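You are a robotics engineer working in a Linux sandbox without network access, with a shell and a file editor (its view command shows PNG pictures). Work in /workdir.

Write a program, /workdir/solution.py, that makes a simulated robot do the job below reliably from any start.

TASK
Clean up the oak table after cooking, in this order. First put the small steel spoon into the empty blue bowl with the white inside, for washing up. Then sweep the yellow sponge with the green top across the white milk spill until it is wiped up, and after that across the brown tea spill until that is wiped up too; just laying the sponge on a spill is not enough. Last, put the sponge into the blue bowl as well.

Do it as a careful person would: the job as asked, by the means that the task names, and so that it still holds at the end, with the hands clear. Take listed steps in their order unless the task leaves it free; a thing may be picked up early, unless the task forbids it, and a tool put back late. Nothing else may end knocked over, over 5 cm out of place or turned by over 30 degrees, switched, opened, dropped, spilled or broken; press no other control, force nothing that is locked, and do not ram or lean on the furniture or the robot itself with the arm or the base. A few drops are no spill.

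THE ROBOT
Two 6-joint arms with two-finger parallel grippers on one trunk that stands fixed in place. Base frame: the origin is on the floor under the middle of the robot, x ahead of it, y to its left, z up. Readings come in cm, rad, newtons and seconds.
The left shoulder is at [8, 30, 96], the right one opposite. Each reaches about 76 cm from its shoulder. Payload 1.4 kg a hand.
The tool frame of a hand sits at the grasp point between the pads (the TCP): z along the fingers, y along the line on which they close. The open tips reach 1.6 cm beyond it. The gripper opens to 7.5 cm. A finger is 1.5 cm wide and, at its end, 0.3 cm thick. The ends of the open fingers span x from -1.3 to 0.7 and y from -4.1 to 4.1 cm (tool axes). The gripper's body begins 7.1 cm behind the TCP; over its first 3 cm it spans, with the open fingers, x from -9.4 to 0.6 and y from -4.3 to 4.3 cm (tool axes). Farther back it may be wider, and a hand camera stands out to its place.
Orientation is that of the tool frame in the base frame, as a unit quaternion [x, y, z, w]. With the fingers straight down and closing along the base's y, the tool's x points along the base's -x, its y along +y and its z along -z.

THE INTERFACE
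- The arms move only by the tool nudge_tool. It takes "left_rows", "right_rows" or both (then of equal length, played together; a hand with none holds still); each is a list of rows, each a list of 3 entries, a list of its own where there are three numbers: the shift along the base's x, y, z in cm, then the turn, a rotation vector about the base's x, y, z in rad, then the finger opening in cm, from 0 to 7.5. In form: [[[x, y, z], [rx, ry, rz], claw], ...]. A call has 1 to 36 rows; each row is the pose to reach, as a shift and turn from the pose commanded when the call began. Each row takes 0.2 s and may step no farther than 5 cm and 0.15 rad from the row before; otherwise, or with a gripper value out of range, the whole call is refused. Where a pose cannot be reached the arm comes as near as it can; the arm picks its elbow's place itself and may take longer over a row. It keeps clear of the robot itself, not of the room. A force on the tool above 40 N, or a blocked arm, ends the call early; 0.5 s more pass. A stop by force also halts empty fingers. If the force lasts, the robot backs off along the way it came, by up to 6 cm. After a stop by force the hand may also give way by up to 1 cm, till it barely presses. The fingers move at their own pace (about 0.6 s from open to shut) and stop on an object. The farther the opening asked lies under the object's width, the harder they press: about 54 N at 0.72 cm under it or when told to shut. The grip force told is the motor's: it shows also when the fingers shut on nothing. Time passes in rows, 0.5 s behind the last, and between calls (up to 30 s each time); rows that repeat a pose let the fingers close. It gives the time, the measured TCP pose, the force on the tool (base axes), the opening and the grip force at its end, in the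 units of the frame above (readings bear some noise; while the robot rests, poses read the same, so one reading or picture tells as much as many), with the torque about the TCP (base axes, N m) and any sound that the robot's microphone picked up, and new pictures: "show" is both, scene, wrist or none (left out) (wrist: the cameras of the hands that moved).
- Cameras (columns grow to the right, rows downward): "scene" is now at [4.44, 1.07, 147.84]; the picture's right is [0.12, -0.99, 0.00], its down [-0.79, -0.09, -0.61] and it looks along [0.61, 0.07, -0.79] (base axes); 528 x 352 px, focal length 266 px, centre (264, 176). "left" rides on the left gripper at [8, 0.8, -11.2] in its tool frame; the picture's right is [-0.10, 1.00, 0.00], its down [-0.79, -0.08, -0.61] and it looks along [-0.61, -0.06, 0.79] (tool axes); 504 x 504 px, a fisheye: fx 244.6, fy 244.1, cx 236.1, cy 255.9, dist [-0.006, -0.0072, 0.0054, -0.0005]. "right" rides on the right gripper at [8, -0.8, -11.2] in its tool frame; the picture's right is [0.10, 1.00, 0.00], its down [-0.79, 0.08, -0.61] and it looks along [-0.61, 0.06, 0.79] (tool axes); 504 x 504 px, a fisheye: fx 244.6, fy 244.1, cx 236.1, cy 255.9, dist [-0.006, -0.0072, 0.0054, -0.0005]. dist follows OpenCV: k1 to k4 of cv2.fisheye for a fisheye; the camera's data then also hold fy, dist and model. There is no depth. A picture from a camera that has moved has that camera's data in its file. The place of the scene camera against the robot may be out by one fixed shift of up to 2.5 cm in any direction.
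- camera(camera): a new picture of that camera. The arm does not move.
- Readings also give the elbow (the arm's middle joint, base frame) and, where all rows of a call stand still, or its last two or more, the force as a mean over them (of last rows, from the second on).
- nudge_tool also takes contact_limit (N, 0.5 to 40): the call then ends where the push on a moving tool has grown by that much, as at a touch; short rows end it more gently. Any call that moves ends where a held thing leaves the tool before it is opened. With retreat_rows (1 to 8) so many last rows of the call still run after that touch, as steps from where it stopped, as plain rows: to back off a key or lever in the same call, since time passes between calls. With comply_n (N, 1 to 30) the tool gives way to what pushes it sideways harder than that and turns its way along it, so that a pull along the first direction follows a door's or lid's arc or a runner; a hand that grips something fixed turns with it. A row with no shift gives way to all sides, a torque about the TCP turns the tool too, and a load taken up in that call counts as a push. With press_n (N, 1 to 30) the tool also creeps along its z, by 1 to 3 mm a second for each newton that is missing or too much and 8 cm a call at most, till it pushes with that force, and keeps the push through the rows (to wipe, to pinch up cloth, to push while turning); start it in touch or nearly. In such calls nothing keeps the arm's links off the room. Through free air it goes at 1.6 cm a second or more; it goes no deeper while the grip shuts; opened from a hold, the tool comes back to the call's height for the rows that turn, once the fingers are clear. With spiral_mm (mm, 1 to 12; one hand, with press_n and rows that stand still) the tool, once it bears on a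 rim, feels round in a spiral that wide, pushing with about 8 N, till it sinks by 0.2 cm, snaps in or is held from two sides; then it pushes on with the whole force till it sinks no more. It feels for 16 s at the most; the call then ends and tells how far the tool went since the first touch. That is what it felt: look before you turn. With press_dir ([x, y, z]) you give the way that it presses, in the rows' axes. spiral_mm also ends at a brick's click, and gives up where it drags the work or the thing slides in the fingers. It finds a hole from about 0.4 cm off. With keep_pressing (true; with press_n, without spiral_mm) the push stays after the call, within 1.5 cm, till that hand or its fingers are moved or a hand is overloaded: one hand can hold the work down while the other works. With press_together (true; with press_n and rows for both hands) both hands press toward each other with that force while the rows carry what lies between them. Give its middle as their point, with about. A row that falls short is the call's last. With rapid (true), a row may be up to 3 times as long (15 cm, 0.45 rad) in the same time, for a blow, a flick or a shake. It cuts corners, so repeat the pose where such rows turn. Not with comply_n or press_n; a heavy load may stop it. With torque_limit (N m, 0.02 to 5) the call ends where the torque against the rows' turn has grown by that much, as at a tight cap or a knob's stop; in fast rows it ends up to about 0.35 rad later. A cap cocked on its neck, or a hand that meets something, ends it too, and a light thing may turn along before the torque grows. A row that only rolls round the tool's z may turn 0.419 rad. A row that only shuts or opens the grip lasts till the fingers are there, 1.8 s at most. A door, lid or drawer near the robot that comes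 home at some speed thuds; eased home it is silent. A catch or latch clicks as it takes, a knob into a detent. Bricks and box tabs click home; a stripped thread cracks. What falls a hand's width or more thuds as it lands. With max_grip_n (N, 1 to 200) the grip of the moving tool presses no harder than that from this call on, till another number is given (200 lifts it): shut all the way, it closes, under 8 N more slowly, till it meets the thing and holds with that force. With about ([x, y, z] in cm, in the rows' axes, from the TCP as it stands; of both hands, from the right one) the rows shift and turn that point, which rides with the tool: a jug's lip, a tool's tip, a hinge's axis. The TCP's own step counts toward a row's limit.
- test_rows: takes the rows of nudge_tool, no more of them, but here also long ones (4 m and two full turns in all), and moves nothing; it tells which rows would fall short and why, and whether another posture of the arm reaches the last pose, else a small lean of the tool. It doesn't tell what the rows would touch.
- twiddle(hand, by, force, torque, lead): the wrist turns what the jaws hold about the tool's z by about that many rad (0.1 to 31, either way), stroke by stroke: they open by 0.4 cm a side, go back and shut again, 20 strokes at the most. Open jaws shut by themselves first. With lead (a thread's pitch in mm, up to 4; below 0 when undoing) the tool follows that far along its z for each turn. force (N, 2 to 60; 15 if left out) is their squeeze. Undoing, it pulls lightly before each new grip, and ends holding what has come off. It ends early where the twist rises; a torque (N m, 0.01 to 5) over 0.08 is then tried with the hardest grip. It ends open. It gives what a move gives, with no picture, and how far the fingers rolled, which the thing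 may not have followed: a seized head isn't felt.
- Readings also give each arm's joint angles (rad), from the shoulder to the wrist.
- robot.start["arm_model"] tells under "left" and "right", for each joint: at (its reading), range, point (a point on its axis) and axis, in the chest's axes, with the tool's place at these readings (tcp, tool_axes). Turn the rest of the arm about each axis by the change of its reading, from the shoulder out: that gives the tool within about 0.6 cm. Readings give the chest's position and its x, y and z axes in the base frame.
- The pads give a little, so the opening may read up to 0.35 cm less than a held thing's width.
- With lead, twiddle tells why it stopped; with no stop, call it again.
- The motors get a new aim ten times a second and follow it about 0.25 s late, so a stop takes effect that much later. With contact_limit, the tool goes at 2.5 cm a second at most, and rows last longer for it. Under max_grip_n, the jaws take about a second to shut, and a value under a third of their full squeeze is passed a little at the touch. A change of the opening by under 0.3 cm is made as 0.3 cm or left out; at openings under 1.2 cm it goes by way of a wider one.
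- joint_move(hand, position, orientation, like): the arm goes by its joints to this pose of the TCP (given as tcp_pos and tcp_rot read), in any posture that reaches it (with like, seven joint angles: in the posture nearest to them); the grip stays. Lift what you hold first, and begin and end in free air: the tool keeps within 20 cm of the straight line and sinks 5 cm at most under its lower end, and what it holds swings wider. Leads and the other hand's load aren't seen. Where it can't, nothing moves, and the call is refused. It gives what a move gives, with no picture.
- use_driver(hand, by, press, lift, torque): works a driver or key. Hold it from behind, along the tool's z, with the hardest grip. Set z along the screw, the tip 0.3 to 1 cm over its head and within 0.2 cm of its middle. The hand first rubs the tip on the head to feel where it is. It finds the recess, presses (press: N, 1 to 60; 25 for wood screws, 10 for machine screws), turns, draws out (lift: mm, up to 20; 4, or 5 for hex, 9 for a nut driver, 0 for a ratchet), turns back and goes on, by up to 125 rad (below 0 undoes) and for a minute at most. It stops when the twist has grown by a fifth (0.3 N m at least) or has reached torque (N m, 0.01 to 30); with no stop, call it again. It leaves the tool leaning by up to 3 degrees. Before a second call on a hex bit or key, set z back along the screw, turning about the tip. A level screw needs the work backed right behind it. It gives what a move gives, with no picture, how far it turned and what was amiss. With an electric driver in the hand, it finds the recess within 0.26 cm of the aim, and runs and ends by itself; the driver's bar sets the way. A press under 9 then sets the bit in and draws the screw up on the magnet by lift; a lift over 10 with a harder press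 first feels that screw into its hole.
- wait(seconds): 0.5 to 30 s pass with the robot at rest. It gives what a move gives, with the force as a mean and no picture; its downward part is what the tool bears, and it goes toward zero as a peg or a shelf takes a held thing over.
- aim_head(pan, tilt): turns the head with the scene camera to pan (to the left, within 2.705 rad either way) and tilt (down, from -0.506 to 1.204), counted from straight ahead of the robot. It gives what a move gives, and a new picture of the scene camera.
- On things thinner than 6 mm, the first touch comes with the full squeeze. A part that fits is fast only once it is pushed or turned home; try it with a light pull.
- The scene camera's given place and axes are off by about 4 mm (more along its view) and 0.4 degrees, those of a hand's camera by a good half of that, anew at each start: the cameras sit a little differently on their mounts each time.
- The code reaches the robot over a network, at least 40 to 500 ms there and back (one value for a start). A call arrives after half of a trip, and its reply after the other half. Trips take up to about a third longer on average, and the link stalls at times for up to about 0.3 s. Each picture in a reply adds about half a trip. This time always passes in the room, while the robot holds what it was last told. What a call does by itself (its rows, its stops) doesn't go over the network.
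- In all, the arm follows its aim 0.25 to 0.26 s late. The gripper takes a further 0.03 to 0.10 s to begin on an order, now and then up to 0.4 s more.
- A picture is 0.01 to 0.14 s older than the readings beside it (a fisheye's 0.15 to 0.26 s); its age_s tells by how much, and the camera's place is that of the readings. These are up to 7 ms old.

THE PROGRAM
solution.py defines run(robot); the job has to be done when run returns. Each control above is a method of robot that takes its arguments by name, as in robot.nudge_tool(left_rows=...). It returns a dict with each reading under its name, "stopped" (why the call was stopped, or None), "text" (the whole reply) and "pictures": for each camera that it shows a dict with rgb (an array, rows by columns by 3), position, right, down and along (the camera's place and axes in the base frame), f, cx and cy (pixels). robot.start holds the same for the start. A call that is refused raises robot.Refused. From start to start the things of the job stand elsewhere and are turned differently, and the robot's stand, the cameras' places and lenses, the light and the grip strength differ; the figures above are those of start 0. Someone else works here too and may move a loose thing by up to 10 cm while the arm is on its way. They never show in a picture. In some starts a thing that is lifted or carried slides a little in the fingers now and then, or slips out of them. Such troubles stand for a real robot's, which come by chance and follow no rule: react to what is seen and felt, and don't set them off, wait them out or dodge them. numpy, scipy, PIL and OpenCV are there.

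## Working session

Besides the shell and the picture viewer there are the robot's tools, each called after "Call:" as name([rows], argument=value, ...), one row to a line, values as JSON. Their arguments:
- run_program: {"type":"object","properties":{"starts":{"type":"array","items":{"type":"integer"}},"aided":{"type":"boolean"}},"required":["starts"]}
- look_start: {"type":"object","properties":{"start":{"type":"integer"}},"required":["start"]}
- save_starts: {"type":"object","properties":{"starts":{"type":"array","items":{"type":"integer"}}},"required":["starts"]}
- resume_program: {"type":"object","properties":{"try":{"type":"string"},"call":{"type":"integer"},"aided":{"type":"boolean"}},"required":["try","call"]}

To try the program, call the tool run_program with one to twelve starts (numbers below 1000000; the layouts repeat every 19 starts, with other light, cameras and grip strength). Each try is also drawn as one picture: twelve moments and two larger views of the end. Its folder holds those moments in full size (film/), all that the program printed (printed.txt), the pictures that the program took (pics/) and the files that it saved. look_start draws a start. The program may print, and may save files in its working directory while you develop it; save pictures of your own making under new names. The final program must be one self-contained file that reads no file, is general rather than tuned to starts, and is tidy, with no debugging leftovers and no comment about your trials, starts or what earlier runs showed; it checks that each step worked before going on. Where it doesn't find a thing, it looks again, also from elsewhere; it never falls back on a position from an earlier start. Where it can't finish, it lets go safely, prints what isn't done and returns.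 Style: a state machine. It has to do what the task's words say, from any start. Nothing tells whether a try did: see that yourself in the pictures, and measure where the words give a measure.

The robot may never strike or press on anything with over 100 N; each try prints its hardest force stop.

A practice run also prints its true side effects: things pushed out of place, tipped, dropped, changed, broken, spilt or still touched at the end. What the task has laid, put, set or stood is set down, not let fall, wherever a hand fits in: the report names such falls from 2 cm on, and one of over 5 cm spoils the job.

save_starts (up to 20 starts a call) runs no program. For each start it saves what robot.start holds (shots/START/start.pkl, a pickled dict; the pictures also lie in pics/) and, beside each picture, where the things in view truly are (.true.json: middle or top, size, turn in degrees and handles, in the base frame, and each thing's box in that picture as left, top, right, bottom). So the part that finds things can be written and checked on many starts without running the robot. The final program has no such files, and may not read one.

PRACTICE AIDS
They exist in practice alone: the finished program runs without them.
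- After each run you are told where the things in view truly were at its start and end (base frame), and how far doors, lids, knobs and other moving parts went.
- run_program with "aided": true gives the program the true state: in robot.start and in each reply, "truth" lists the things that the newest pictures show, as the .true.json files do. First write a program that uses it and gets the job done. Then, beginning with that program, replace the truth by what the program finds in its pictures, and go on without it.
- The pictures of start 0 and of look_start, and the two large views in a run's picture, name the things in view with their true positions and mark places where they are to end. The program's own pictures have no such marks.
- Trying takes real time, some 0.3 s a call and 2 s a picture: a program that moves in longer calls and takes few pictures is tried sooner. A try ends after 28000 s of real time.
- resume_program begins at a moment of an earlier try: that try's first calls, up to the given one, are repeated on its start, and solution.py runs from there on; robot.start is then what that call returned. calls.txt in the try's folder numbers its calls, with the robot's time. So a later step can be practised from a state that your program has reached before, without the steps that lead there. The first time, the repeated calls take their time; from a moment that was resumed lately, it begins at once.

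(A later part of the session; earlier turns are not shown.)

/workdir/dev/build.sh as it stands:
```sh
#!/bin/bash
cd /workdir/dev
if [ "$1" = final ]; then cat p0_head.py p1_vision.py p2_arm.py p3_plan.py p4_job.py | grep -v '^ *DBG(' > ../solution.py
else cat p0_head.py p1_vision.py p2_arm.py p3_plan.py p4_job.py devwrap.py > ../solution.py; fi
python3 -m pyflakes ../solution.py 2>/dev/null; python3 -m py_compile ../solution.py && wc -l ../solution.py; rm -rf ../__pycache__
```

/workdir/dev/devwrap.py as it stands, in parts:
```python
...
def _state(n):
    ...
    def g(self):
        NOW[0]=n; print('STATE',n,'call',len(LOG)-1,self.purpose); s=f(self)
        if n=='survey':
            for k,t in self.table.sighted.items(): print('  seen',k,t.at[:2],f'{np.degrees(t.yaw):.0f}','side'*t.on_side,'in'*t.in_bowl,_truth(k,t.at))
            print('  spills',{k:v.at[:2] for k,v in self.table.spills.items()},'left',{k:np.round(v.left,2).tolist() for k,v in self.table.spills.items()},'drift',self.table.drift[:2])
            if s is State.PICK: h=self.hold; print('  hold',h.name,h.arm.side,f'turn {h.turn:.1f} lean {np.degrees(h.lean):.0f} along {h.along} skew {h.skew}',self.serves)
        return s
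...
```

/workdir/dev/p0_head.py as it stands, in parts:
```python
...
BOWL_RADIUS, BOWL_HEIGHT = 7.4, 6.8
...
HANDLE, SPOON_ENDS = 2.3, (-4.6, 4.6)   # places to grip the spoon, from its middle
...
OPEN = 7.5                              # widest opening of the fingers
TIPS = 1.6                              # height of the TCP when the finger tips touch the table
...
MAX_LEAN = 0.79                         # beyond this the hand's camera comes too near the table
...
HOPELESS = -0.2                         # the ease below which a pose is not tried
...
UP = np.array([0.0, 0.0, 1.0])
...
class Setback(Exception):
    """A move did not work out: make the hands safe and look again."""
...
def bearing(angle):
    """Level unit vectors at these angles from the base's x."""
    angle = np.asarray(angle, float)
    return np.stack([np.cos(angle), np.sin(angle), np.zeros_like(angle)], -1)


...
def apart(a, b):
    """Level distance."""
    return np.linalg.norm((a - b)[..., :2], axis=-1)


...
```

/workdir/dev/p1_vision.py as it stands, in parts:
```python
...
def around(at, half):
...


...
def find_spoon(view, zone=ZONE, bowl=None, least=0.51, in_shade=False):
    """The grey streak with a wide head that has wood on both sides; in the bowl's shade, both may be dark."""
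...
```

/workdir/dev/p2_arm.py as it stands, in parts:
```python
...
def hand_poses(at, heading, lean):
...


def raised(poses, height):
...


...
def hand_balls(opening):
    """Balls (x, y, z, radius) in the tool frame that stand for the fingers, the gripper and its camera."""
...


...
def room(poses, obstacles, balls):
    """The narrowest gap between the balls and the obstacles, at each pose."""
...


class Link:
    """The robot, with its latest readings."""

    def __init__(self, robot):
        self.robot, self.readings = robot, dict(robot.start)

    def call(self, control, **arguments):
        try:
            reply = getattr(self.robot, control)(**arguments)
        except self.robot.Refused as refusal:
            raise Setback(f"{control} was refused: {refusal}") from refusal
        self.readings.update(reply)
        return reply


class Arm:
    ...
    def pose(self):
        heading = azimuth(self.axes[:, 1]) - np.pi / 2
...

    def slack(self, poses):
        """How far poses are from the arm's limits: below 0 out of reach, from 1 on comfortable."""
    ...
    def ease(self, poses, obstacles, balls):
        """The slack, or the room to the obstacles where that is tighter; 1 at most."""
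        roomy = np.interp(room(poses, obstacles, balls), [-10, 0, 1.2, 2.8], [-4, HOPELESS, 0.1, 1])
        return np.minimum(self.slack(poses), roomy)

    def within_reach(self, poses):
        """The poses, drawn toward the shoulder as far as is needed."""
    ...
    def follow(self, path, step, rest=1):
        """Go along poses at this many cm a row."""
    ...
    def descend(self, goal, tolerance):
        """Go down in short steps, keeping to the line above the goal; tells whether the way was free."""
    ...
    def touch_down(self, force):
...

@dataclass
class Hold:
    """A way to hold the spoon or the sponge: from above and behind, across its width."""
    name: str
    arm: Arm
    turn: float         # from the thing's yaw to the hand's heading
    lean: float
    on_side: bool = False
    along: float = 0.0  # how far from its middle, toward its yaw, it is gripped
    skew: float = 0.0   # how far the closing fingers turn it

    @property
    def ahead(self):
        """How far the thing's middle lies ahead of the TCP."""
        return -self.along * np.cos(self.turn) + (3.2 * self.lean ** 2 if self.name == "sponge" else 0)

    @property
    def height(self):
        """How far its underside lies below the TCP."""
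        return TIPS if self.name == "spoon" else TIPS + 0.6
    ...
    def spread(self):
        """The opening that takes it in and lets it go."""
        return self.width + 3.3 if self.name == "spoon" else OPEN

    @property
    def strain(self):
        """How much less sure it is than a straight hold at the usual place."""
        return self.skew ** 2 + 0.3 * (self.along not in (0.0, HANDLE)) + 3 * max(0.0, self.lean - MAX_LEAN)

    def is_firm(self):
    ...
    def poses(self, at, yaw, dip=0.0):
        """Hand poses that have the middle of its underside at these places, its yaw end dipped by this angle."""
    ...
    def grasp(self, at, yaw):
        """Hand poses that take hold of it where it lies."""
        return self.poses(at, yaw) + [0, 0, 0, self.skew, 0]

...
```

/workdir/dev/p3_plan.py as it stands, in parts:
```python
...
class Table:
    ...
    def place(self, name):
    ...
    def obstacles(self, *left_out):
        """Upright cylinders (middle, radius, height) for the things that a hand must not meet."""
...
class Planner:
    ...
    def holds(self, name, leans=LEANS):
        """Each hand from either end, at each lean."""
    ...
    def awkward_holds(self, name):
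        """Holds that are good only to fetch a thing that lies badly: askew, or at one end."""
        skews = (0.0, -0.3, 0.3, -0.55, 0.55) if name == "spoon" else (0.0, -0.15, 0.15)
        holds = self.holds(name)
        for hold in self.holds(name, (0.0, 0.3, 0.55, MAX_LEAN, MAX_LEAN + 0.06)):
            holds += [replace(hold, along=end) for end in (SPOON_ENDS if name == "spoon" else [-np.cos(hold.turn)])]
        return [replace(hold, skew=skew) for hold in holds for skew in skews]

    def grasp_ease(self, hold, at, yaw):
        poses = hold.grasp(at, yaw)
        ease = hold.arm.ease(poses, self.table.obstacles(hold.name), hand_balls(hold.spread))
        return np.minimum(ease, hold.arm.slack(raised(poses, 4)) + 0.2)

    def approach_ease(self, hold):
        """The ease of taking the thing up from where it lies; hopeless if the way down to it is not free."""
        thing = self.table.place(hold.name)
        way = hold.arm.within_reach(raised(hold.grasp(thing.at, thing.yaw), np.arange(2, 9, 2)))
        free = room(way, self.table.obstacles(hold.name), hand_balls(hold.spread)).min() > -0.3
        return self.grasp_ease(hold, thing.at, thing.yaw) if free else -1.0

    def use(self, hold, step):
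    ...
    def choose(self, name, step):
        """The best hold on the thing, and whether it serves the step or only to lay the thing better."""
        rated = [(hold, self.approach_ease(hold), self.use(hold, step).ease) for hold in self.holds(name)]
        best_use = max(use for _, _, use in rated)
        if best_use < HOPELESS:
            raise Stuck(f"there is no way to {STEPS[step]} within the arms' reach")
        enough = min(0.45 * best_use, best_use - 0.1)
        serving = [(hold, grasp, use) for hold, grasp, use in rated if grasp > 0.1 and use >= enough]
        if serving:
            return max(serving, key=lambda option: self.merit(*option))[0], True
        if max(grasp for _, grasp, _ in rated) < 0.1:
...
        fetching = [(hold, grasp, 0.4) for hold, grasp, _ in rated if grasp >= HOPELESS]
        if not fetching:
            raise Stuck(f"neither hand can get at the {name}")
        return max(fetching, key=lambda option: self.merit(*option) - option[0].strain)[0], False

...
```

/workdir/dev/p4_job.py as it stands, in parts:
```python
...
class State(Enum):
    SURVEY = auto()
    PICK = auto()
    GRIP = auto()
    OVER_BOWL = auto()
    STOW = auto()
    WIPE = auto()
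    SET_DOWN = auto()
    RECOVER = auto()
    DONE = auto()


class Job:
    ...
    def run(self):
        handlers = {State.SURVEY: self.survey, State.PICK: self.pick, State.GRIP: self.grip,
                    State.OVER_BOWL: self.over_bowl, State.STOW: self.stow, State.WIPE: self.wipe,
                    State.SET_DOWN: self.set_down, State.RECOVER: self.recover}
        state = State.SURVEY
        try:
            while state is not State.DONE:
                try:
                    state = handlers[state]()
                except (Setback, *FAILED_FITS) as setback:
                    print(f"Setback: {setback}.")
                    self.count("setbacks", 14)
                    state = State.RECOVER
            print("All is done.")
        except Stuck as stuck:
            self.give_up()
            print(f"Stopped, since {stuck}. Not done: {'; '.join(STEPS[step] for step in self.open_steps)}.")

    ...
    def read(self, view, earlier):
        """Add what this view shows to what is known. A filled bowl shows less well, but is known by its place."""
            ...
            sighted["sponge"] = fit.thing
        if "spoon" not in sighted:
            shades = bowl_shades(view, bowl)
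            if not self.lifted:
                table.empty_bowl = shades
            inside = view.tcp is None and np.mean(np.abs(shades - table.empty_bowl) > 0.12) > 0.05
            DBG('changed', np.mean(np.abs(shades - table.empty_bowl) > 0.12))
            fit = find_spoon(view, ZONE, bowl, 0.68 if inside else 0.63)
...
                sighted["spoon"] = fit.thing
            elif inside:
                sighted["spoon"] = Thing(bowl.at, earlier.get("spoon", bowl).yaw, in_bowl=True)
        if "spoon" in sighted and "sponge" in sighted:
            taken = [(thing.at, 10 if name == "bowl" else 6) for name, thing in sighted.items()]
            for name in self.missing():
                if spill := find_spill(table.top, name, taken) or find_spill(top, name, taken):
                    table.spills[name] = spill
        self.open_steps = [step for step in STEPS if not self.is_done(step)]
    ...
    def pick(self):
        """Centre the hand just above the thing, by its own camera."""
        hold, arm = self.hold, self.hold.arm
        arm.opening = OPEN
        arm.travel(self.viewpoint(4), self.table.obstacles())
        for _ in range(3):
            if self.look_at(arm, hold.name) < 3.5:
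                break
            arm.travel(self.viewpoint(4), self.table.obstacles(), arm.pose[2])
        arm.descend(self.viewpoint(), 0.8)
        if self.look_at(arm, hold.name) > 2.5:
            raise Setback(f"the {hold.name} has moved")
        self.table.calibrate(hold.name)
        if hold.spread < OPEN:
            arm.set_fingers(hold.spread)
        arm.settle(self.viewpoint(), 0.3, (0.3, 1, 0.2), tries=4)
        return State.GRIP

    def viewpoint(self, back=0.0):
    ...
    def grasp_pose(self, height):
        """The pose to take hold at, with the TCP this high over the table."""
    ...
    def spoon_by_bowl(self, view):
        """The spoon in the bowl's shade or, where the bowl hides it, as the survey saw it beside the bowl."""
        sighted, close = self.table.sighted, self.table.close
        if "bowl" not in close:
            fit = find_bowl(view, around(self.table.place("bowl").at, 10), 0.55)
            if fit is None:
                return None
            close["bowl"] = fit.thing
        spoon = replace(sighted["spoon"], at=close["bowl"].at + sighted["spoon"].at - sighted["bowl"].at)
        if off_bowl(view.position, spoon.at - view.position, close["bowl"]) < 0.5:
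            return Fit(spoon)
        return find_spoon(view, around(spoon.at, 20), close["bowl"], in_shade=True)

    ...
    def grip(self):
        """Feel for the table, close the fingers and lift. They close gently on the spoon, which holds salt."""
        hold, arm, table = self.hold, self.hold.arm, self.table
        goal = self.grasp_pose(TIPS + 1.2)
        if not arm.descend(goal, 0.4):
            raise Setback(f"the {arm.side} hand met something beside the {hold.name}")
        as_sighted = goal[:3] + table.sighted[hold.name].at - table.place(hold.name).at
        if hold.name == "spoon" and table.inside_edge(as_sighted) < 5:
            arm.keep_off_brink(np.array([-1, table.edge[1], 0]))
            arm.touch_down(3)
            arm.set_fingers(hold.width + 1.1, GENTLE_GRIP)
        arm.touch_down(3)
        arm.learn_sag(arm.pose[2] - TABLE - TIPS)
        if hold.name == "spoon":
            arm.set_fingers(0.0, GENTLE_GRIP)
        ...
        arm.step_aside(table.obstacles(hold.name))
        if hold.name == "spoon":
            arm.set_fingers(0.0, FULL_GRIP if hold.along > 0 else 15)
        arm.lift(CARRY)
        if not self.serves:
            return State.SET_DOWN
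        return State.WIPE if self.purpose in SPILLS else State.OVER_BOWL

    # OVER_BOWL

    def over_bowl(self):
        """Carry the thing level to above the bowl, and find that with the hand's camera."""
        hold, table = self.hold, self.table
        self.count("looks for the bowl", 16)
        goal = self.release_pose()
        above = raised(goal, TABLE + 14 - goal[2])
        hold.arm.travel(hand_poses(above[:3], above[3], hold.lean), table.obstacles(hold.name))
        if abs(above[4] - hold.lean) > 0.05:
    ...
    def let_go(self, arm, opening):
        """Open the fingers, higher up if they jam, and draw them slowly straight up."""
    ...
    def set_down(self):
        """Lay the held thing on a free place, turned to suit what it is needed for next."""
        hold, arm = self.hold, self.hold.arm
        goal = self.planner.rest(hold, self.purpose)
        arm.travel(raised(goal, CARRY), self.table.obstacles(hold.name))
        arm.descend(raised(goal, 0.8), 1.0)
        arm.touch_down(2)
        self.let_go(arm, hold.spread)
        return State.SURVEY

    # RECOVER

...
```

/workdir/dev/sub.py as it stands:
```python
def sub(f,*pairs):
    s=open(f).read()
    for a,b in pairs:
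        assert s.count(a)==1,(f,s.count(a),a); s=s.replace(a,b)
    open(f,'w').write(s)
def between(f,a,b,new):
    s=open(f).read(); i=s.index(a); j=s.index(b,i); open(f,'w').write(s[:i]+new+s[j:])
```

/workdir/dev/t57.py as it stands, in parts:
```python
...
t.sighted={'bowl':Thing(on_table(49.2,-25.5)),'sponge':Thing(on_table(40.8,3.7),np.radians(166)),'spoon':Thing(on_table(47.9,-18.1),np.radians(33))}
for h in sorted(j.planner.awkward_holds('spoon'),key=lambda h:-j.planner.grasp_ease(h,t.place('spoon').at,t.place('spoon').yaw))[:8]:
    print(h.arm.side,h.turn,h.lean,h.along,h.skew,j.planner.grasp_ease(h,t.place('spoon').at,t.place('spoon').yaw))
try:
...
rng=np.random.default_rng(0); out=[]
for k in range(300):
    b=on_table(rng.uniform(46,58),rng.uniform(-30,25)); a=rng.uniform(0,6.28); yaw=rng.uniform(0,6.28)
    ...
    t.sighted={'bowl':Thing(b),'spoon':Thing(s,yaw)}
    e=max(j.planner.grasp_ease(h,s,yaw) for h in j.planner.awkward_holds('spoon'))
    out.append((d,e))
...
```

Call:
resume_program(try="037_start207", call=28, aided=true)

```text
start 207: the program ran to its end; ended at 661 s after 235 calls; force stops 0; side effects: none; picture: runs/042_start207/film.png
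truly, at the start (base frame, cm): steel spice spoon middle [62.1, -11.0, 85.6], turned -2.0 degrees; cereal bowl middle [49.2, -25.5, 88.4], turned -9.0 degrees; sponge middle [40.8, 3.7, 86.6]; salt cup middle [70.6, 40.2, 86.8], turned -90.0 degrees; red chilli powder cup middle [74.0, 33.3, 86.8], turned -90.0 degrees; round steel masala box middle [76.1, 39.3, 86.7], turned -90.0 degrees; turmeric cup middle [74.8, 46.1, 86.8], turned -90.0 degrees; coriander powder cup middle [80.7, 34.6, 86.8], turned -90.0 degrees; dry mango powder cup middle [80.6, 42.0, 86.8], turned -90.0 degrees
truly, at the end (base frame, cm): steel spice spoon middle [54.8, -28.0, 89.6], turned -2.0 degrees; cereal bowl middle [51.6, -28.2, 88.4], turned 6.0 degrees; sponge middle [51.7, -28.2, 90.3]
[c4] Setback: the spoon no longer lies well for this hold.
[c9] Setback: the spoon no longer lies well for this hold.
[c25] Setback: the right hand missed the spoon.
[c46] Setback: the right hand missed the spoon.
[c59] Setback: the spoon no longer lies well for this hold.
[c68] Setback: the spoon no longer lies well for this hold.
[c89] Setback: the spoon slipped out of the right hand.
[c235] All is done.
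```

```bash
cd /workdir/dev; grep -v "milk\|tea\|score\|changed\|seen sponge\|# look" ../runs/042_start207/dev.txt | sed -n 20,140p | grep -v " n[123][0-9] d" | cut -c1-140
```

```text
Setback: the spoon no longer lies well for this hold.
STATE recover call 9 spoon
STATE survey call 9 spoon
  seen bowl [ 47.9  -24.05] 1   err [-1.3   1.45] z88.4
  seen spoon [ 46.85 -17.12] 38   err [-1.05  0.98] z85.6
  hold spoon right turn 0.0 lean 17 along 4.6 skew 0.55 False
STATE pick call 11 spoon
  look c13 spoon moved 1.4 err [0.35 1.11] z85.6
    c14 t126.4 r n3 d[ 1.8  1.5 -1.4] -> [ 51.77 -14.19  92.82] h70 l18 F[-10.0, -2.9, -2.5] j0.89 op7.5 g0.1  
    c15 t127.6 r n2 d[ 0.1  0.  -1.9] -> [ 51.95 -14.    91.23] h70 l17 F[1.3, 0.2, 1.8] j0.89 op7.5 g0.0  
    c16 t128.8 r n2 d[-0.1 -0.2 -1.7] -> [ 51.73 -14.17  88.99] h70 l17 F[6.0, 1.0, 1.7] j0.98 op7.5 g0.1  
  look c17 spoon moved 0.0 err [0.35 1.11] z85.6
    c18 t131.8 r n5 d[0 0 0] -> [ 51.76 -14.2   88.82] h70 l17 F[4.5, 1.4, 0.6] j0.98 op4.5 g0.1  
    c19 t133.5 r n4 d[0.1 0.  3.7] -> [ 52.06 -14.16  93.26] h70 l17 F[-7.1, -3.4, -2.4] j0.81 op4.5 g0.1  
STATE grip call 19 spoon
    c20 t134.7 r n2 d[-0.2 -0.  -1.8] -> [ 51.57 -14.29  90.61] h70 l16 F[6.5, 2.0, 1.1] j0.91 op4.5 g0.0  
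    c21 t136.0 r n2 d[ 0.3  0.1 -1. ] -> [ 51.93 -14.02  89.52] h70 l17 F[5.2, 0.7, 1.4] j0.96 op4.5 g0.1  
    c22 t137.2 r n2 d[-0.1 -0.1 -1.7] -> [ 51.87 -14.27  87.64] h69 l17 F[-0.8, 0.4, -1.1] j1.04 op4.5 g0.2  
    c23 t139.6 r n8 P d[0 0 0] -> [ 51.86 -14.2   86.98] h70 l18 F[4.3, 0.8, 4.6] j1.09 op4.5 g0.1  
    c25 t146.7 r n3 d[0.  0.  2.2] -> [ 51.97 -14.29  88.17] h70 l17 F[-0.9, 0.7, -1.0] j1.05 op0.0 g0.0  
Setback: the right hand missed the spoon.
STATE recover call 25 spoon
    c26 t148.9 r n5 d[0 0 0] -> [ 52.   -14.3   88.43] h69 l17 F[-3.9, -0.8, -1.5] j1.04 op4.44 g0.2  
    c27 t151.2 r n7 d[0. 0. 6.] -> [ 52.03 -14.29  95.04] h70 l18 F[-8.7, -2.6, -2.4] j0.71 op4.44 g0.0  
STATE survey call 27 spoon
  seen bowl [ 47.89 -24.05] -1   err [-1.31  1.45] z88.4
  seen spoon [ 46.1  -18.78] 45   err [-1.    1.12] z85.6
  hold spoon right turn 0.0 lean 0 along 4.6 skew 0.55 False
STATE pick call 30 spoon
  look c33 spoon moved 1.2 err [0.48 0.01] z85.6
    c34 t176.1 r n5 d[ 2.4 -0.5 -1.5] -> [ 42.59 -18.85  98.56] h77 l-0 F[-5.9, -1.8, -2.5] j1.10 op7.5 g0.1  
    c35 t177.9 r n5 d[ 2.3  0.4 -1.5] -> [ 44.93 -18.41  97.1 ] h77 l-0 F[-5.3, -1.7, -2.1] j0.99 op7.5 g0.2  
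    c36 t179.6 r n4 d[ 1.6  0.5 -1.5] -> [ 46.58 -17.94  95.69] h76 l0 F[-11.2, -4.5, -3.7] j0.90 op7.5 g0.1  
  look c37 spoon moved 0.0 err [0.48 0.01] z85.6
    c38 t182.5 r n5 d[0 0 0] -> [ 46.73 -17.99  95.66] h76 l0 F[-1.8, 0.1, -0.1] j0.90 op4.5 g0.0  
STATE grip call 38 spoon
    c39 t184.2 r n4 d[ 1.5  0.6 -2. ] -> [ 48.09 -17.5   93.71] h76 l-0 F[-2.7, -0.7, -0.8] j0.81 op4.5 g0.1  
    c40 t186.0 r n5 d[ 1.8  0.6 -2. ] -> [ 50.06 -16.73  92.93] h77 l1 F[-8.4, -1.7, 0.1] j0.71 op4.5 g0.2  
    c41 t187.8 r n5 d[ 0.5  0.  -3.2] -> [ 50.51 -16.11  89.27] h77 l1 F[2.3, 2.8, 3.7] j0.70 op4.5 g0.1  
    c42 t189.1 r n2 d[ 0.3 -0.5 -1.5] -> [ 50.71 -16.28  88.72] h77 l1 F[-3.4, 2.1, 4.9] j0.76 op4.5 g0.0  
    c43 t191.5 r n8 P d[0 0 0] -> [ 50.71 -16.28  88.71] h77 l1 F[-0.4, 2.5, 6.6] j0.76 op4.5 g0.0  
    c45 t198.9 r n5 d[-1.2 -0.4  2.2] -> [ 50.2  -17.09  88.83] h76 l-1 F[11.5, 5.2, 2.8] j0.84 op0.0 g2.5  
    c46 t200.3 r n3 d[0.  0.  1.5] -> [ 49.49 -17.64  90.18] h76 l-2 F[-2.1, -0.3, -0.7] j0.79 op0.0 g2.5  
Setback: the right hand missed the spoon.
STATE recover call 46 spoon
    c47 t202.3 r n5 d[0 0 0] -> [ 49.5  -17.74  90.11] h76 l-2 F[-0.2, 0.2, -1.0] j0.79 op4.47 g0.1  
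STATE survey call 48 spoon
  seen bowl [ 50.27 -26.69] 0   err [-1.33  1.51] z88.4
  seen spoon [ 45.17 -18.83] 53   err [-1.13  0.97] z85.6
  hold spoon right turn 3.1 lean 20 along 2.3 skew 0.55 False
STATE pick call 53 spoon
  look c59 spoon moved 2.2 err [ 1.04 -1.6 ] z85.6
Setback: the spoon no longer lies well for this hold.
STATE recover call 59 spoon
STATE survey call 59 spoon
  seen bowl [ 50.27 -26.69] 5   err [-1.33  1.51] z88.4
  seen spoon [ 45.17 -18.83] 53   err [-1.13  0.97] z85.6
  hold spoon right turn 3.1 lean 20 along 2.3 skew 0.55 False
STATE pick call 62 spoon
  look c68 spoon moved 1.5 err [ 0.47 -1.05] z85.6
Setback: the spoon no longer lies well for this hold.
STATE recover call 68 spoon
STATE survey call 68 spoon
  seen bowl [ 50.27 -26.69] 0   err [-1.33  1.51] z88.4
  seen spoon [ 45.17 -18.83] 53   err [-1.13  0.97] z85.6
  hold spoon right turn 0.0 lean 10 along 2.3 skew 0.55 False
STATE pick call 71 spoon
  look c73 spoon moved 0.7 err [ 0.21 -0.17] z85.6
    c74 t302.1 r n4 d[ 1.4  0.7 -1.6] -> [ 46.36 -18.57  98.65] h85 l10 F[-1.8, -0.4, 0.5] j0.95 op7.47 g0.1  
    c75 t303.5 r n3 d[ 1.5  0.4 -1.5] -> [ 47.77 -18.05  97.02] h85 l10 F[-6.7, -3.2, -3.5] j0.90 op7.47 g0.1  
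    c76 t304.8 r n2 d[ 0.1 -0.1 -1.5] -> [ 48.24 -17.96  95.42] h85 l10 F[4.3, 0.9, 2.2] j0.97 op7.47 g0.1  
  look c77 spoon moved 0.0 err [ 0.21 -0.17] z85.6
    c78 t307.7 r n5 d[0 0 0] -> [ 48.23 -17.97  95.4 ] h85 l10 F[2.4, 0.3, 1.7] j0.97 op4.47 g0.0  
    c79 t308.9 r n2 d[-0.3 -0.2  0.1] -> [ 47.85 -18.16  94.91] h84 l10 F[6.8, 1.2, 1.2] j0.99 op4.47 g0.0  
STATE grip call 79 spoon
    c80 t310.2 r n2 d[ 0.   0.  -1.8] -> [ 47.88 -18.13  93.24] h84 l10 F[7.4, 2.9, 1.7] j1.11 op4.47 g0.0  
    c81 t311.6 r n2 d[ 0.  -0.  -1.9] -> [ 47.87 -18.16  91.42] h84 l10 F[-3.3, 0.3, -2.5] j1.18 op4.47 g0.0  
    c82 t312.8 r n2 d[ 0.   0.  -1.8] -> [ 47.97 -18.07  90.11] h84 l10 F[-1.6, -0.8, 0.3] j1.23 op4.47 g0.0  
    c83 t314.2 r n3 d[-0.1 -0.1 -2.3] -> [ 47.94 -18.18  88.38] h85 l11 F[-0.6, 0.9, 2.8] j1.30 op4.47 g0.0  
    c84 t316.6 r n8 P d[0 0 0] -> [ 48.03 -18.15  86.85] h85 l11 F[3.9, 2.0, 4.7] j1.33 op4.47 g0.1  
    c86 t324.2 r n7 d[-4.3  2.5  0.5] -> [ 44.86 -16.01  86.84] h85 l10 F[5.6, -0.4, 3.3] j1.50 op1.29 g5.9  
    c87 t326.0 r n5 d[0 0 0] -> [ 44.78 -16.01  86.85] h85 l10 F[4.5, 1.0, 2.4] j1.50 op1.2 g53.6  
    c88 t327.4 r n3 d[0.  0.  3.2] -> [ 43.43 -16.03  88.65] h85 l9 F[0.9, 0.1, -3.3] j1.44 op1.2 g53.4  
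STATE set_down call 88 spoon
Setback: the spoon slipped out of the right hand.
STATE recover call 89 spoon
STATE survey call 89 spoon
  seen bowl [ 50.29 -26.71] 3   err [-1.31  1.49] z88.4
  seen spoon [ 42.65 -15.82] 87   err [-0.75  1.18] z85.6
  hold spoon right turn 0.0 lean 10 along 2.3 skew 0.0 True
```

```bash
cd /workdir/dev; python3 - <<'EOF'
exec(open('sub.py').read())
sub('p2_arm.py',
('''class Link:''','''def roominess(poses, obstacles, balls):
    """The room, on the scale of ease: 1 for ample."""
    return np.interp(room(poses, obstacles, balls), [-10, 0, 1.2, 2.8], [-4, HOPELESS, 0.1, 1])


class Link:'''),
('''        roomy = np.interp(room(poses, obstacles, balls), [-10, 0, 1.2, 2.8], [-4, HOPELESS, 0.1, 1])
        return np.minimum(self.slack(poses), roomy)
''','''        return np.minimum(self.slack(poses), roominess(poses, obstacles, balls))
'''),
('''    skew: float = 0.0   # how far the closing fingers turn it
''','''    skew: float = 0.0   # how far the closing fingers turn it
    rake: float = 0.0   # 1 or -1 where the hand stays open, for one finger to pull it to its left or right
'''),
('''if self.name == "spoon" else OPEN
''','''if self.name == "spoon" and not self.rake else OPEN
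'''),
('''        return self.skew ** 2 + 0.3 * (self.along not in (0.0, HANDLE)) + 3 * max(0.0, self.lean - MAX_LEAN)
''','''        at_end = self.along not in (0.0, HANDLE) and not self.rake
        return self.skew ** 2 + 0.3 * at_end + 3 * max(0.0, self.lean - MAX_LEAN)
'''),
('''        return self.poses(at, yaw) + [0, 0, 0, self.skew, 0]''','''        return self.poses(at + 1.8 * self.rake * bearing(yaw + np.pi / 2), yaw) + [0, 0, 0, self.skew, 0]'''))
sub('p3_plan.py',
('''lies badly: askew, or at one end."""''','''lies badly: askew, at one end, or to rake it off the bowl."""'''),
('''        return [replace(hold, skew=skew) for hold''','''        thing, bowl = self.table.place(name), self.table.place("bowl")
        if name == "spoon" and apart(thing.at, bowl.at) < BOWL_RADIUS + 5:
            away = np.sign((thing.at - bowl.at) @ bearing(thing.yaw + np.pi / 2))
            holds += [replace(hold, along=along, rake=away) for hold in self.holds(name) for along in (HANDLE, 4.0)]
        return [replace(hold, skew=skew) for hold'''),
('''        """The ease of taking the thing up from where it lies; hopeless if the way down to it is not free."""''','''        """The ease of taking the thing up from where it lies, with the way down to it."""'''),
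('''        free = room(way, self.table.obstacles(hold.name), hand_balls(hold.spread)).min() > -0.3
        return self.grasp_ease(hold, thing.at, thing.yaw) if free else -1.0
''','''        roomy = roominess(way, self.table.obstacles(hold.name), hand_balls(hold.spread)).min()
        return min(roomy, self.grasp_ease(hold, thing.at, thing.yaw))
'''))
sub('p4_job.py',
('''    GRIP = auto()
''','''    GRIP = auto()
    RAKE = auto()
'''),
('''State.GRIP: self.grip,
''','''State.GRIP: self.grip, State.RAKE: self.rake,
'''),
('''        return State.GRIP
''','''        return State.RAKE if hold.rake else State.GRIP
'''),
('''        goal = self.grasp_pose(TIPS + 1.2)
        if not arm.descend(goal, 0.4):
            raise Setback(f"the {arm.side} hand met something beside the {hold.name}")
        as_sighted = goal[:3] + table''','''        as_sighted = self.go_down()[:3] + table'''),
('''    # OVER_BOWL
''','''    def go_down(self):
        """Bring the finger tips to just above the table beside the thing; gives that pose."""
        arm, goal = self.hold.arm, self.grasp_pose(TIPS + 1.2)
        if not arm.descend(goal, 0.4):
            raise Setback(f"the {arm.side} hand met something beside the {self.hold.name}")
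        return goal

    # RAKE

    def rake(self):
        """Pull the spoon's handle out from beside the bowl with one finger."""
        hold, arm = self.hold, self.hold.arm
        away = hold.rake * bearing(self.table.place("spoon").yaw + np.pi / 2)
        self.go_down()
        arm.touch_down(2)
        for far in (5.5, -0.8):
            arm.follow(arm.within_reach(arm.pose + hand_poses(far * away, 0.0, 0.0)), 0.5)
        self.let_go(arm, OPEN)
        return State.SURVEY

    # OVER_BOWL
'''))
sub('devwrap.py',("'grip',","'grip','rake',"),("skew {h.skew}'","skew {h.skew} rake {h.rake}'"))
EOF
./build.sh; awk 'length>120 && !/DBG/' p?_*.py; sed -i 's/j.planner.grasp_ease(h,t.place(.spoon.).at,t.place(.spoon.).yaw)/j.planner.approach_ease(h)/g; s/j.planner.grasp_ease(h,s,yaw)/j.planner.approach_ease(h)/; s/h.along,h.skew/h.along,h.skew,h.rake/; s/range(300)/range(100)/' t57.py; time python3 t57.py
```

```text
1480 ../solution.py
right 0.0 0.17555555555555558 4.0 0.55 1.0 0.28103801102543186
right 0.0 0.08777777777777779 4.0 0.55 1.0 0.19608242053708655
right 0.0 0.08777777777777779 4.0 0.3 1.0 -0.006910544124018814
right 0.0 0.26333333333333336 4.0 0.55 1.0 -0.017123343243275607
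right 0.0 0.0 2.3 0.55 1.0 -0.03455928996616328
right 0.0 0.08777777777777779 2.3 0.55 1.0 -0.07062791214878553
right 0.0 0.3 4.6 0.55 0.0 -0.11609824377098325
right 0.0 0.17555555555555558 4.0 0.3 1.0 -0.13423625831318037
right 0.0 0.17555555555555558 4.0 0.55 1.0 False
5.5 9 0.6666666666666666 0.8888888888888888
6.5 5 0.4 0.6
7.5 14 0.5 0.6428571428571429
8.5 9 0.2222222222222222 0.5555555555555556
9.5 10 0.4 0.5
real	0m21.010s
user	0m20.926s
sys	0m0.148s
```

```bash
cd /workdir/dev; python3 - <<'EOF'
exec(open('sub.py').read())
sub('p2_arm.py',
('''    rake: float = 0.0   # 1 or -1 where the hand stays open, for one finger to pull it to its left or right
''',''),
('''if self.name == "spoon" and not self.rake else OPEN
''','''if self.name == "spoon" else OPEN
'''),
('''        at_end = self.along not in (0.0, HANDLE) and not self.rake
        return self.skew ** 2 + 0.3 * at_end + 3 * max(0.0, self.lean - MAX_LEAN)
''','''        return self.skew ** 2 + 0.3 * (self.along not in (0.0, HANDLE)) + 3 * max(0.0, self.lean - MAX_LEAN)
'''),
('''        return self.poses(at + 1.8 * self.rake * bearing(yaw + np.pi / 2), yaw) + [0, 0, 0, self.skew, 0]''','''        return self.poses(at, yaw) + [0, 0, 0, self.skew, 0]'''))
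open('p2_arm.py','a').write('''

@dataclass
class Rake(Hold):
    """A way to pull the spoon's handle aside with the tips of the shut fingers."""
    pull: float = 0.0   # from its yaw to the way it is pulled
    spread = strain = 0.0

    def grasp(self, at, yaw):
        """Hand poses that have the tips beside the handle."""
        heading, tips = yaw + self.turn, at + self.along * bearing(yaw) - 2.1 * bearing(yaw + self.pull)
        return hand_poses(tips + TIPS * (UP - np.sin(self.lean) * bearing(heading)), heading, self.lean)
''')
between('p3_plan.py','        thing, bowl = self.table.place(name), self.table.place("bowl")\n        if name == "spoon"','        return [replace(hold, skew=skew)','')
sub('p3_plan.py',
('lies badly: askew, at one end, or to rake it off the bowl."""','lies badly: askew, or at one end."""'),
('''    def grasp_ease(''','''    def rakes(self):
        """Ways to pull the spoon's handle away from the bowl, if it lies right beside that."""
        spoon, bowl = self.table.place("spoon"), self.table.place("bowl")
        if apart(spoon.at, bowl.at) > BOWL_RADIUS + 4:
            return []
        pull = np.copysign(np.pi / 2, (spoon.at - bowl.at) @ bearing(spoon.yaw + np.pi / 2))
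        return [Rake("spoon", arm, turn, lean, along=along, pull=pull)
                for arm in self.arms for turn in self.YAWS[::2] for lean in self.LEANS[1::2] for along in (3.0, 4.6)]

    def grasp_ease('''),
('''            rated = [(hold, self.approach_ease(hold), 0.0) for hold in self.awkward_holds(name)]
''','''            holds = self.awkward_holds(name) + (self.rakes() if name == "spoon" else [])
            rated = [(hold, self.approach_ease(hold), 0.0) for hold in holds]
'''))
sub('p4_job.py',('State.RAKE if hold.rake else','State.RAKE if isinstance(hold, Rake) else'),
('beside the bowl with one finger."""','beside the bowl."""'),
('hold.rake * bearing(self.table.place("spoon").yaw + np.pi / 2)','bearing(self.table.place("spoon").yaw + hold.pull)'),
('''        self.let_go(arm, OPEN)
        return State.SURVEY

    # OVER''','''        self.let_go(arm, hold.spread)
        return State.SURVEY

    # OVER'''))
sub('devwrap.py',("rake {h.rake}","{type(h).__name__}"))
EOF
./build.sh; awk 'length>120 && !/DBG/' p?_*.py; sed -i "s/h.skew,h.rake/h.skew,type(h).__name__/; s/j.planner.awkward_holds('spoon')/j.planner.awkward_holds('spoon')+j.planner.rakes()/" t57.py; time python3 t57.py
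```

```text
1496 ../solution.py
right 4.886921905584122 0.79 4.6 0.0 Rake -0.021898119739993366
right 4.537856055185257 0.6144444444444446 4.6 0.0 Rake -0.056931750889984895
right 4.537856055185257 0.79 4.6 0.0 Rake -0.1062803560661396
right 0.0 0.3 4.6 0.55 Hold -0.11609824377098325
right 4.886921905584122 0.6144444444444446 4.6 0.0 Rake -0.11658405022141742
right 4.537856055185257 0.43888888888888894 4.6 0.0 Rake -0.13536331186623202
left 4.886921905584122 0.79 4.6 0.0 Rake -0.1883531011033483
right 5.235987755982989 0.79 4.6 0.0 Rake -0.2036990310035125
right 4.886921905584122 0.79 4.6 0.0 Rake False
5.5 9 0.7777777777777778 0.8888888888888888
6.5 5 0.6 0.6
7.5 14 0.5 0.6428571428571429
8.5 9 0.1111111111111111 0.5555555555555556
9.5 10 0.4 0.5
real	0m18.266s
user	0m18.331s
sys	0m0.072s
```

```bash
cd /workdir/dev; python3 - <<'EOF'
exec(open('sub.py').read())
sub('p3_plan.py',('(3.0, 4.6)','(3.5, 5.0)'),('np.copysign(np.pi / 2, ','np.copysign(1.85, '))
sub('p2_arm.py',('- 2.1 * bearing','- 2.0 * bearing'))
EOF
./build.sh; python3 t57.py
```

```text
1496 ../solution.py
right 4.886921905584122 0.6144444444444446 5.0 0.0 Rake 0.06506322672133191
right 4.886921905584122 0.79 5.0 0.0 Rake 0.058162808340851746
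right 4.886921905584122 0.43888888888888894 5.0 0.0 Rake 0.010700162863267582
right 4.537856055185257 0.6144444444444446 5.0 0.0 Rake 0.010195119591151658
right 4.537856055185257 0.43888888888888894 5.0 0.0 Rake -0.013085083451052498
right 5.235987755982989 0.79 5.0 0.0 Rake -0.056045023520654685
right 4.537856055185257 0.79 5.0 0.0 Rake -0.06844325786701108
right 4.537856055185257 0.6144444444444446 3.5 0.0 Rake -0.06955211903082784
right 4.886921905584122 0.6144444444444446 5.0 0.0 Rake False
5.5 9 0.6666666666666666 0.8888888888888888
6.5 5 0.4 0.6
7.5 14 0.42857142857142855 0.6428571428571429
8.5 9 0.1111111111111111 0.5555555555555556
9.5 10 0.3 0.4
```

Call:
resume_program(try="037_start207", call=28, aided=true)

```text
start 207: the program ran to its end; ended at 566 s after 203 calls; force stops 0; side effects: none; picture: runs/043_start207/film.png
truly, at the start (base frame, cm): steel spice spoon middle [62.1, -11.0, 85.6], turned -2.0 degrees; cereal bowl middle [49.2, -25.5, 88.4], turned -9.0 degrees; sponge middle [40.8, 3.7, 86.6]; salt cup middle [70.6, 40.2, 86.8], turned -90.0 degrees; red chilli powder cup middle [74.0, 33.3, 86.8], turned -90.0 degrees; round steel masala box middle [76.1, 39.3, 86.7], turned -90.0 degrees; turmeric cup middle [74.8, 46.1, 86.8], turned -90.0 degrees; coriander powder cup middle [80.7, 34.6, 86.8], turned -90.0 degrees; dry mango powder cup middle [80.6, 42.0, 86.8], turned -90.0 degrees
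truly, at the end (base frame, cm): steel spice spoon middle [52.4, -24.9, 89.7], turned 14.0 degrees; cereal bowl middle [49.2, -25.5, 88.4], turned -9.0 degrees; sponge middle [49.9, -26.2, 90.5]
[c10] Setback: the spoon no longer lies well for this hold.
[c21] Setback: the spoon no longer lies well for this hold.
[c203] All is done.
```

```bash
cd /workdir/dev; grep -v "milk\|tea\|changed\|seen sponge\|# look\|seen bowl" ../runs/043_start207/dev.txt | head -120 | grep -v "^    c" | cut -c1-140; grep -A14 "STATE rake" ../runs/043_start207/dev.txt | cut -c1-140
```

```text
STATE survey call 0 None
  # bowl score 1.0 6.8
  # spoon score 0.51
  # spoon score 0.77
  seen spoon [ 46.78 -17.1 ] 38   err [-1.12  1.  ] z85.6
  hold spoon right turn 4.5 lean 45 along 5.0 skew 0.0 Rake False
STATE pick call 1 spoon
  # spoon score 0.5
  # bowl score 0.8 8.0
  # spoon score 0.68
  look c6 spoon moved 2.9 err [ 1.3  -0.66] z85.6
  # spoon score 0.52
  look c9 spoon moved 0.2 err [ 1.33 -0.47] z85.6
Setback: the spoon no longer lies well for this hold.
STATE recover call 10 spoon
STATE survey call 10 spoon
  # bowl score 1.0 6.8
  # spoon score 0.51
  # spoon score 0.78
  seen spoon [ 46.79 -17.11] 38   err [-1.11  0.99] z85.6
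  hold spoon right turn 4.5 lean 45 along 5.0 skew 0.0 Rake False
STATE pick call 13 spoon
  # spoon score 0.48
  # bowl score 1.0 8.0
  # spoon score 0.85
  look c16 spoon moved 1.4 err [ 0.91 -1.82] z85.6
  # spoon score 0.51
  look c20 spoon moved 1.6 err [ 1.69 -0.45] z85.6
Setback: the spoon no longer lies well for this hold.
STATE recover call 21 spoon
STATE survey call 21 spoon
  # bowl score 1.0 6.8
  # spoon score 0.53
  # spoon score 0.78
  seen spoon [ 46.88 -17.05] 38   err [-1.02  1.05] z85.6
  hold spoon right turn 4.9 lean 35 along 5.0 skew 0.0 Rake False
STATE pick call 23 spoon
  # spoon score 0.55
  look c25 spoon moved 0.1 err [ 1.51 -0.46] z85.6
  # spoon score 0.5
  # bowl score 0.59 6.8
  # spoon score 0.85
  look c29 spoon moved 0.6 err [1.16 0.01] z85.6
STATE rake call 30 spoon
STATE survey call 39 spoon
  # bowl score 1.0 6.8
  # spoon score 0.65
  seen spoon [ 46.99 -15.45] 227   err [-0.01  1.95] z85.6
  hold spoon right turn 3.1 lean 17 along -4.6 skew 0.0 Hold False
STATE pick call 41 spoon
  # spoon score 0.16
  # bowl score 0.57 6.8
  look c43 spoon moved 1.3 err [1.23 1.03] z85.6
  # spoon score 0.28
  look c47 spoon moved 0.0 err [1.23 1.03] z85.6
STATE grip call 48 spoon
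STATE set_down call 54 spoon
STATE survey call 60 spoon
  # bowl score 1.0 6.8
  # spoon score 0.8
  seen spoon [47.43 -8.25] 342   err [-0.87  1.25] z85.6
  hold spoon right turn 0.0 lean 20 along 2.3 skew 0.0 Hold True
STATE pick call 63 spoon
  # spoon score 0.82
  look c65 spoon moved 1.7 err [-0.19  0.21] z85.6
  # spoon score 0.8
STATE rake call 30 spoon
    c31 t168.3 r n2 d[-0.2  0.3 -1.5] -> [ 54.18 -16.44  92.32] h-50 l35 F[-3.9, -2.2, -1.7] j0.94 op0.0 g43.2  
    c32 t169.6 r n2 d[ 0.1  0.2 -1.5] -> [ 54.24 -16.39  91.29] h-50 l35 F[4.8, 1.9, 1.0] j0.98 op0.0 g43.5  
    c33 t170.8 r n2 d[ 0.   0.1 -2. ] -> [ 54.36 -16.27  89.97] h-50 l35 F[1.7, 0.0, 2.2] j1.03 op0.0 g43.0  
    c34 t172.4 r n3 d[-0.1 -0.  -2.2] -> [ 54.25 -16.15  87.91] h-50 l36 F[-9.6, -5.4, -0.6] j1.10 op0.0 g42.9  
    c35 t174.9 r n8 P d[0 0 0] -> [ 54.34 -16.13  87.11] h-50 l36 F[0.8, 0.6, 4.6] j1.13 op0.0 g43.3  
    c36 t178.3 r n13 d[-4.   3.8  0. ] -> [ 52.39 -13.69  87.1 ] h-52 l40 F[6.2, 0.4, 3.0] j1.22 op0.0 g42.8  
    c37 t179.7 r n3 d[ 0.6 -0.6  0. ] -> [ 51.87 -13.48  87.09] h-51 l38 F[-5.0, -4.7, 0.5] j1.16 op0.0 g43.1  
    c38 t181.6 r n5 d[0 0 0] -> [ 51.86 -13.47  87.09] h-51 l38 F[-5.1, -4.0, 0.6] j1.16 op0.0 g43.4  
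    c39 t183.8 r n7 d[0. 0. 6.] -> [ 50.81 -13.15  91.37] h-51 l36 F[-1.3, -1.1, -1.2] j0.98 op0.0 g43.1  
STATE survey call 39 spoon
    c40 t189.3 r n23 d[-22.8 -31.8  11.6] -> [ 28.03 -44.75 103.13] h-29 l16 F[2.3, 0.6, -0.5] j1.71 op0.0 g42.7  
  # bowl score 1.0 6.8
  # changed 0.0
  # spoon score 0.65
```

```bash
cd /workdir/dev; python3 - <<'EOF'
exec(open('sub.py').read())
sub('p4_job.py',
('''        for far in (5.5, -0.8):
            arm.follow(arm.within_reach(arm.pose + hand_poses(far * away, 0.0, 0.0)), 0.5)
''','''        arm.follow(arm.within_reach(raised(arm.pose + hand_poses(6.5 * away, 0.0, 0.0), 0.3)), 0.5, rest=3)
'''),
('''            if fit := fit or not inside and find_spoon(view, around(bowl.at, 22), bowl, 0.6, in_shade=True):
''','''            if not inside and (fit is None or apart(fit.thing.at, bowl.at) < BOWL_RADIUS + 6):
                fit = find_spoon(view, around(bowl.at, 22), bowl, 0.6, in_shade=True) or fit
            if fit:
'''))
EOF
./build.sh; awk 'length>120 && !/DBG/' p?_*.py
```

```text
1497 ../solution.py
```

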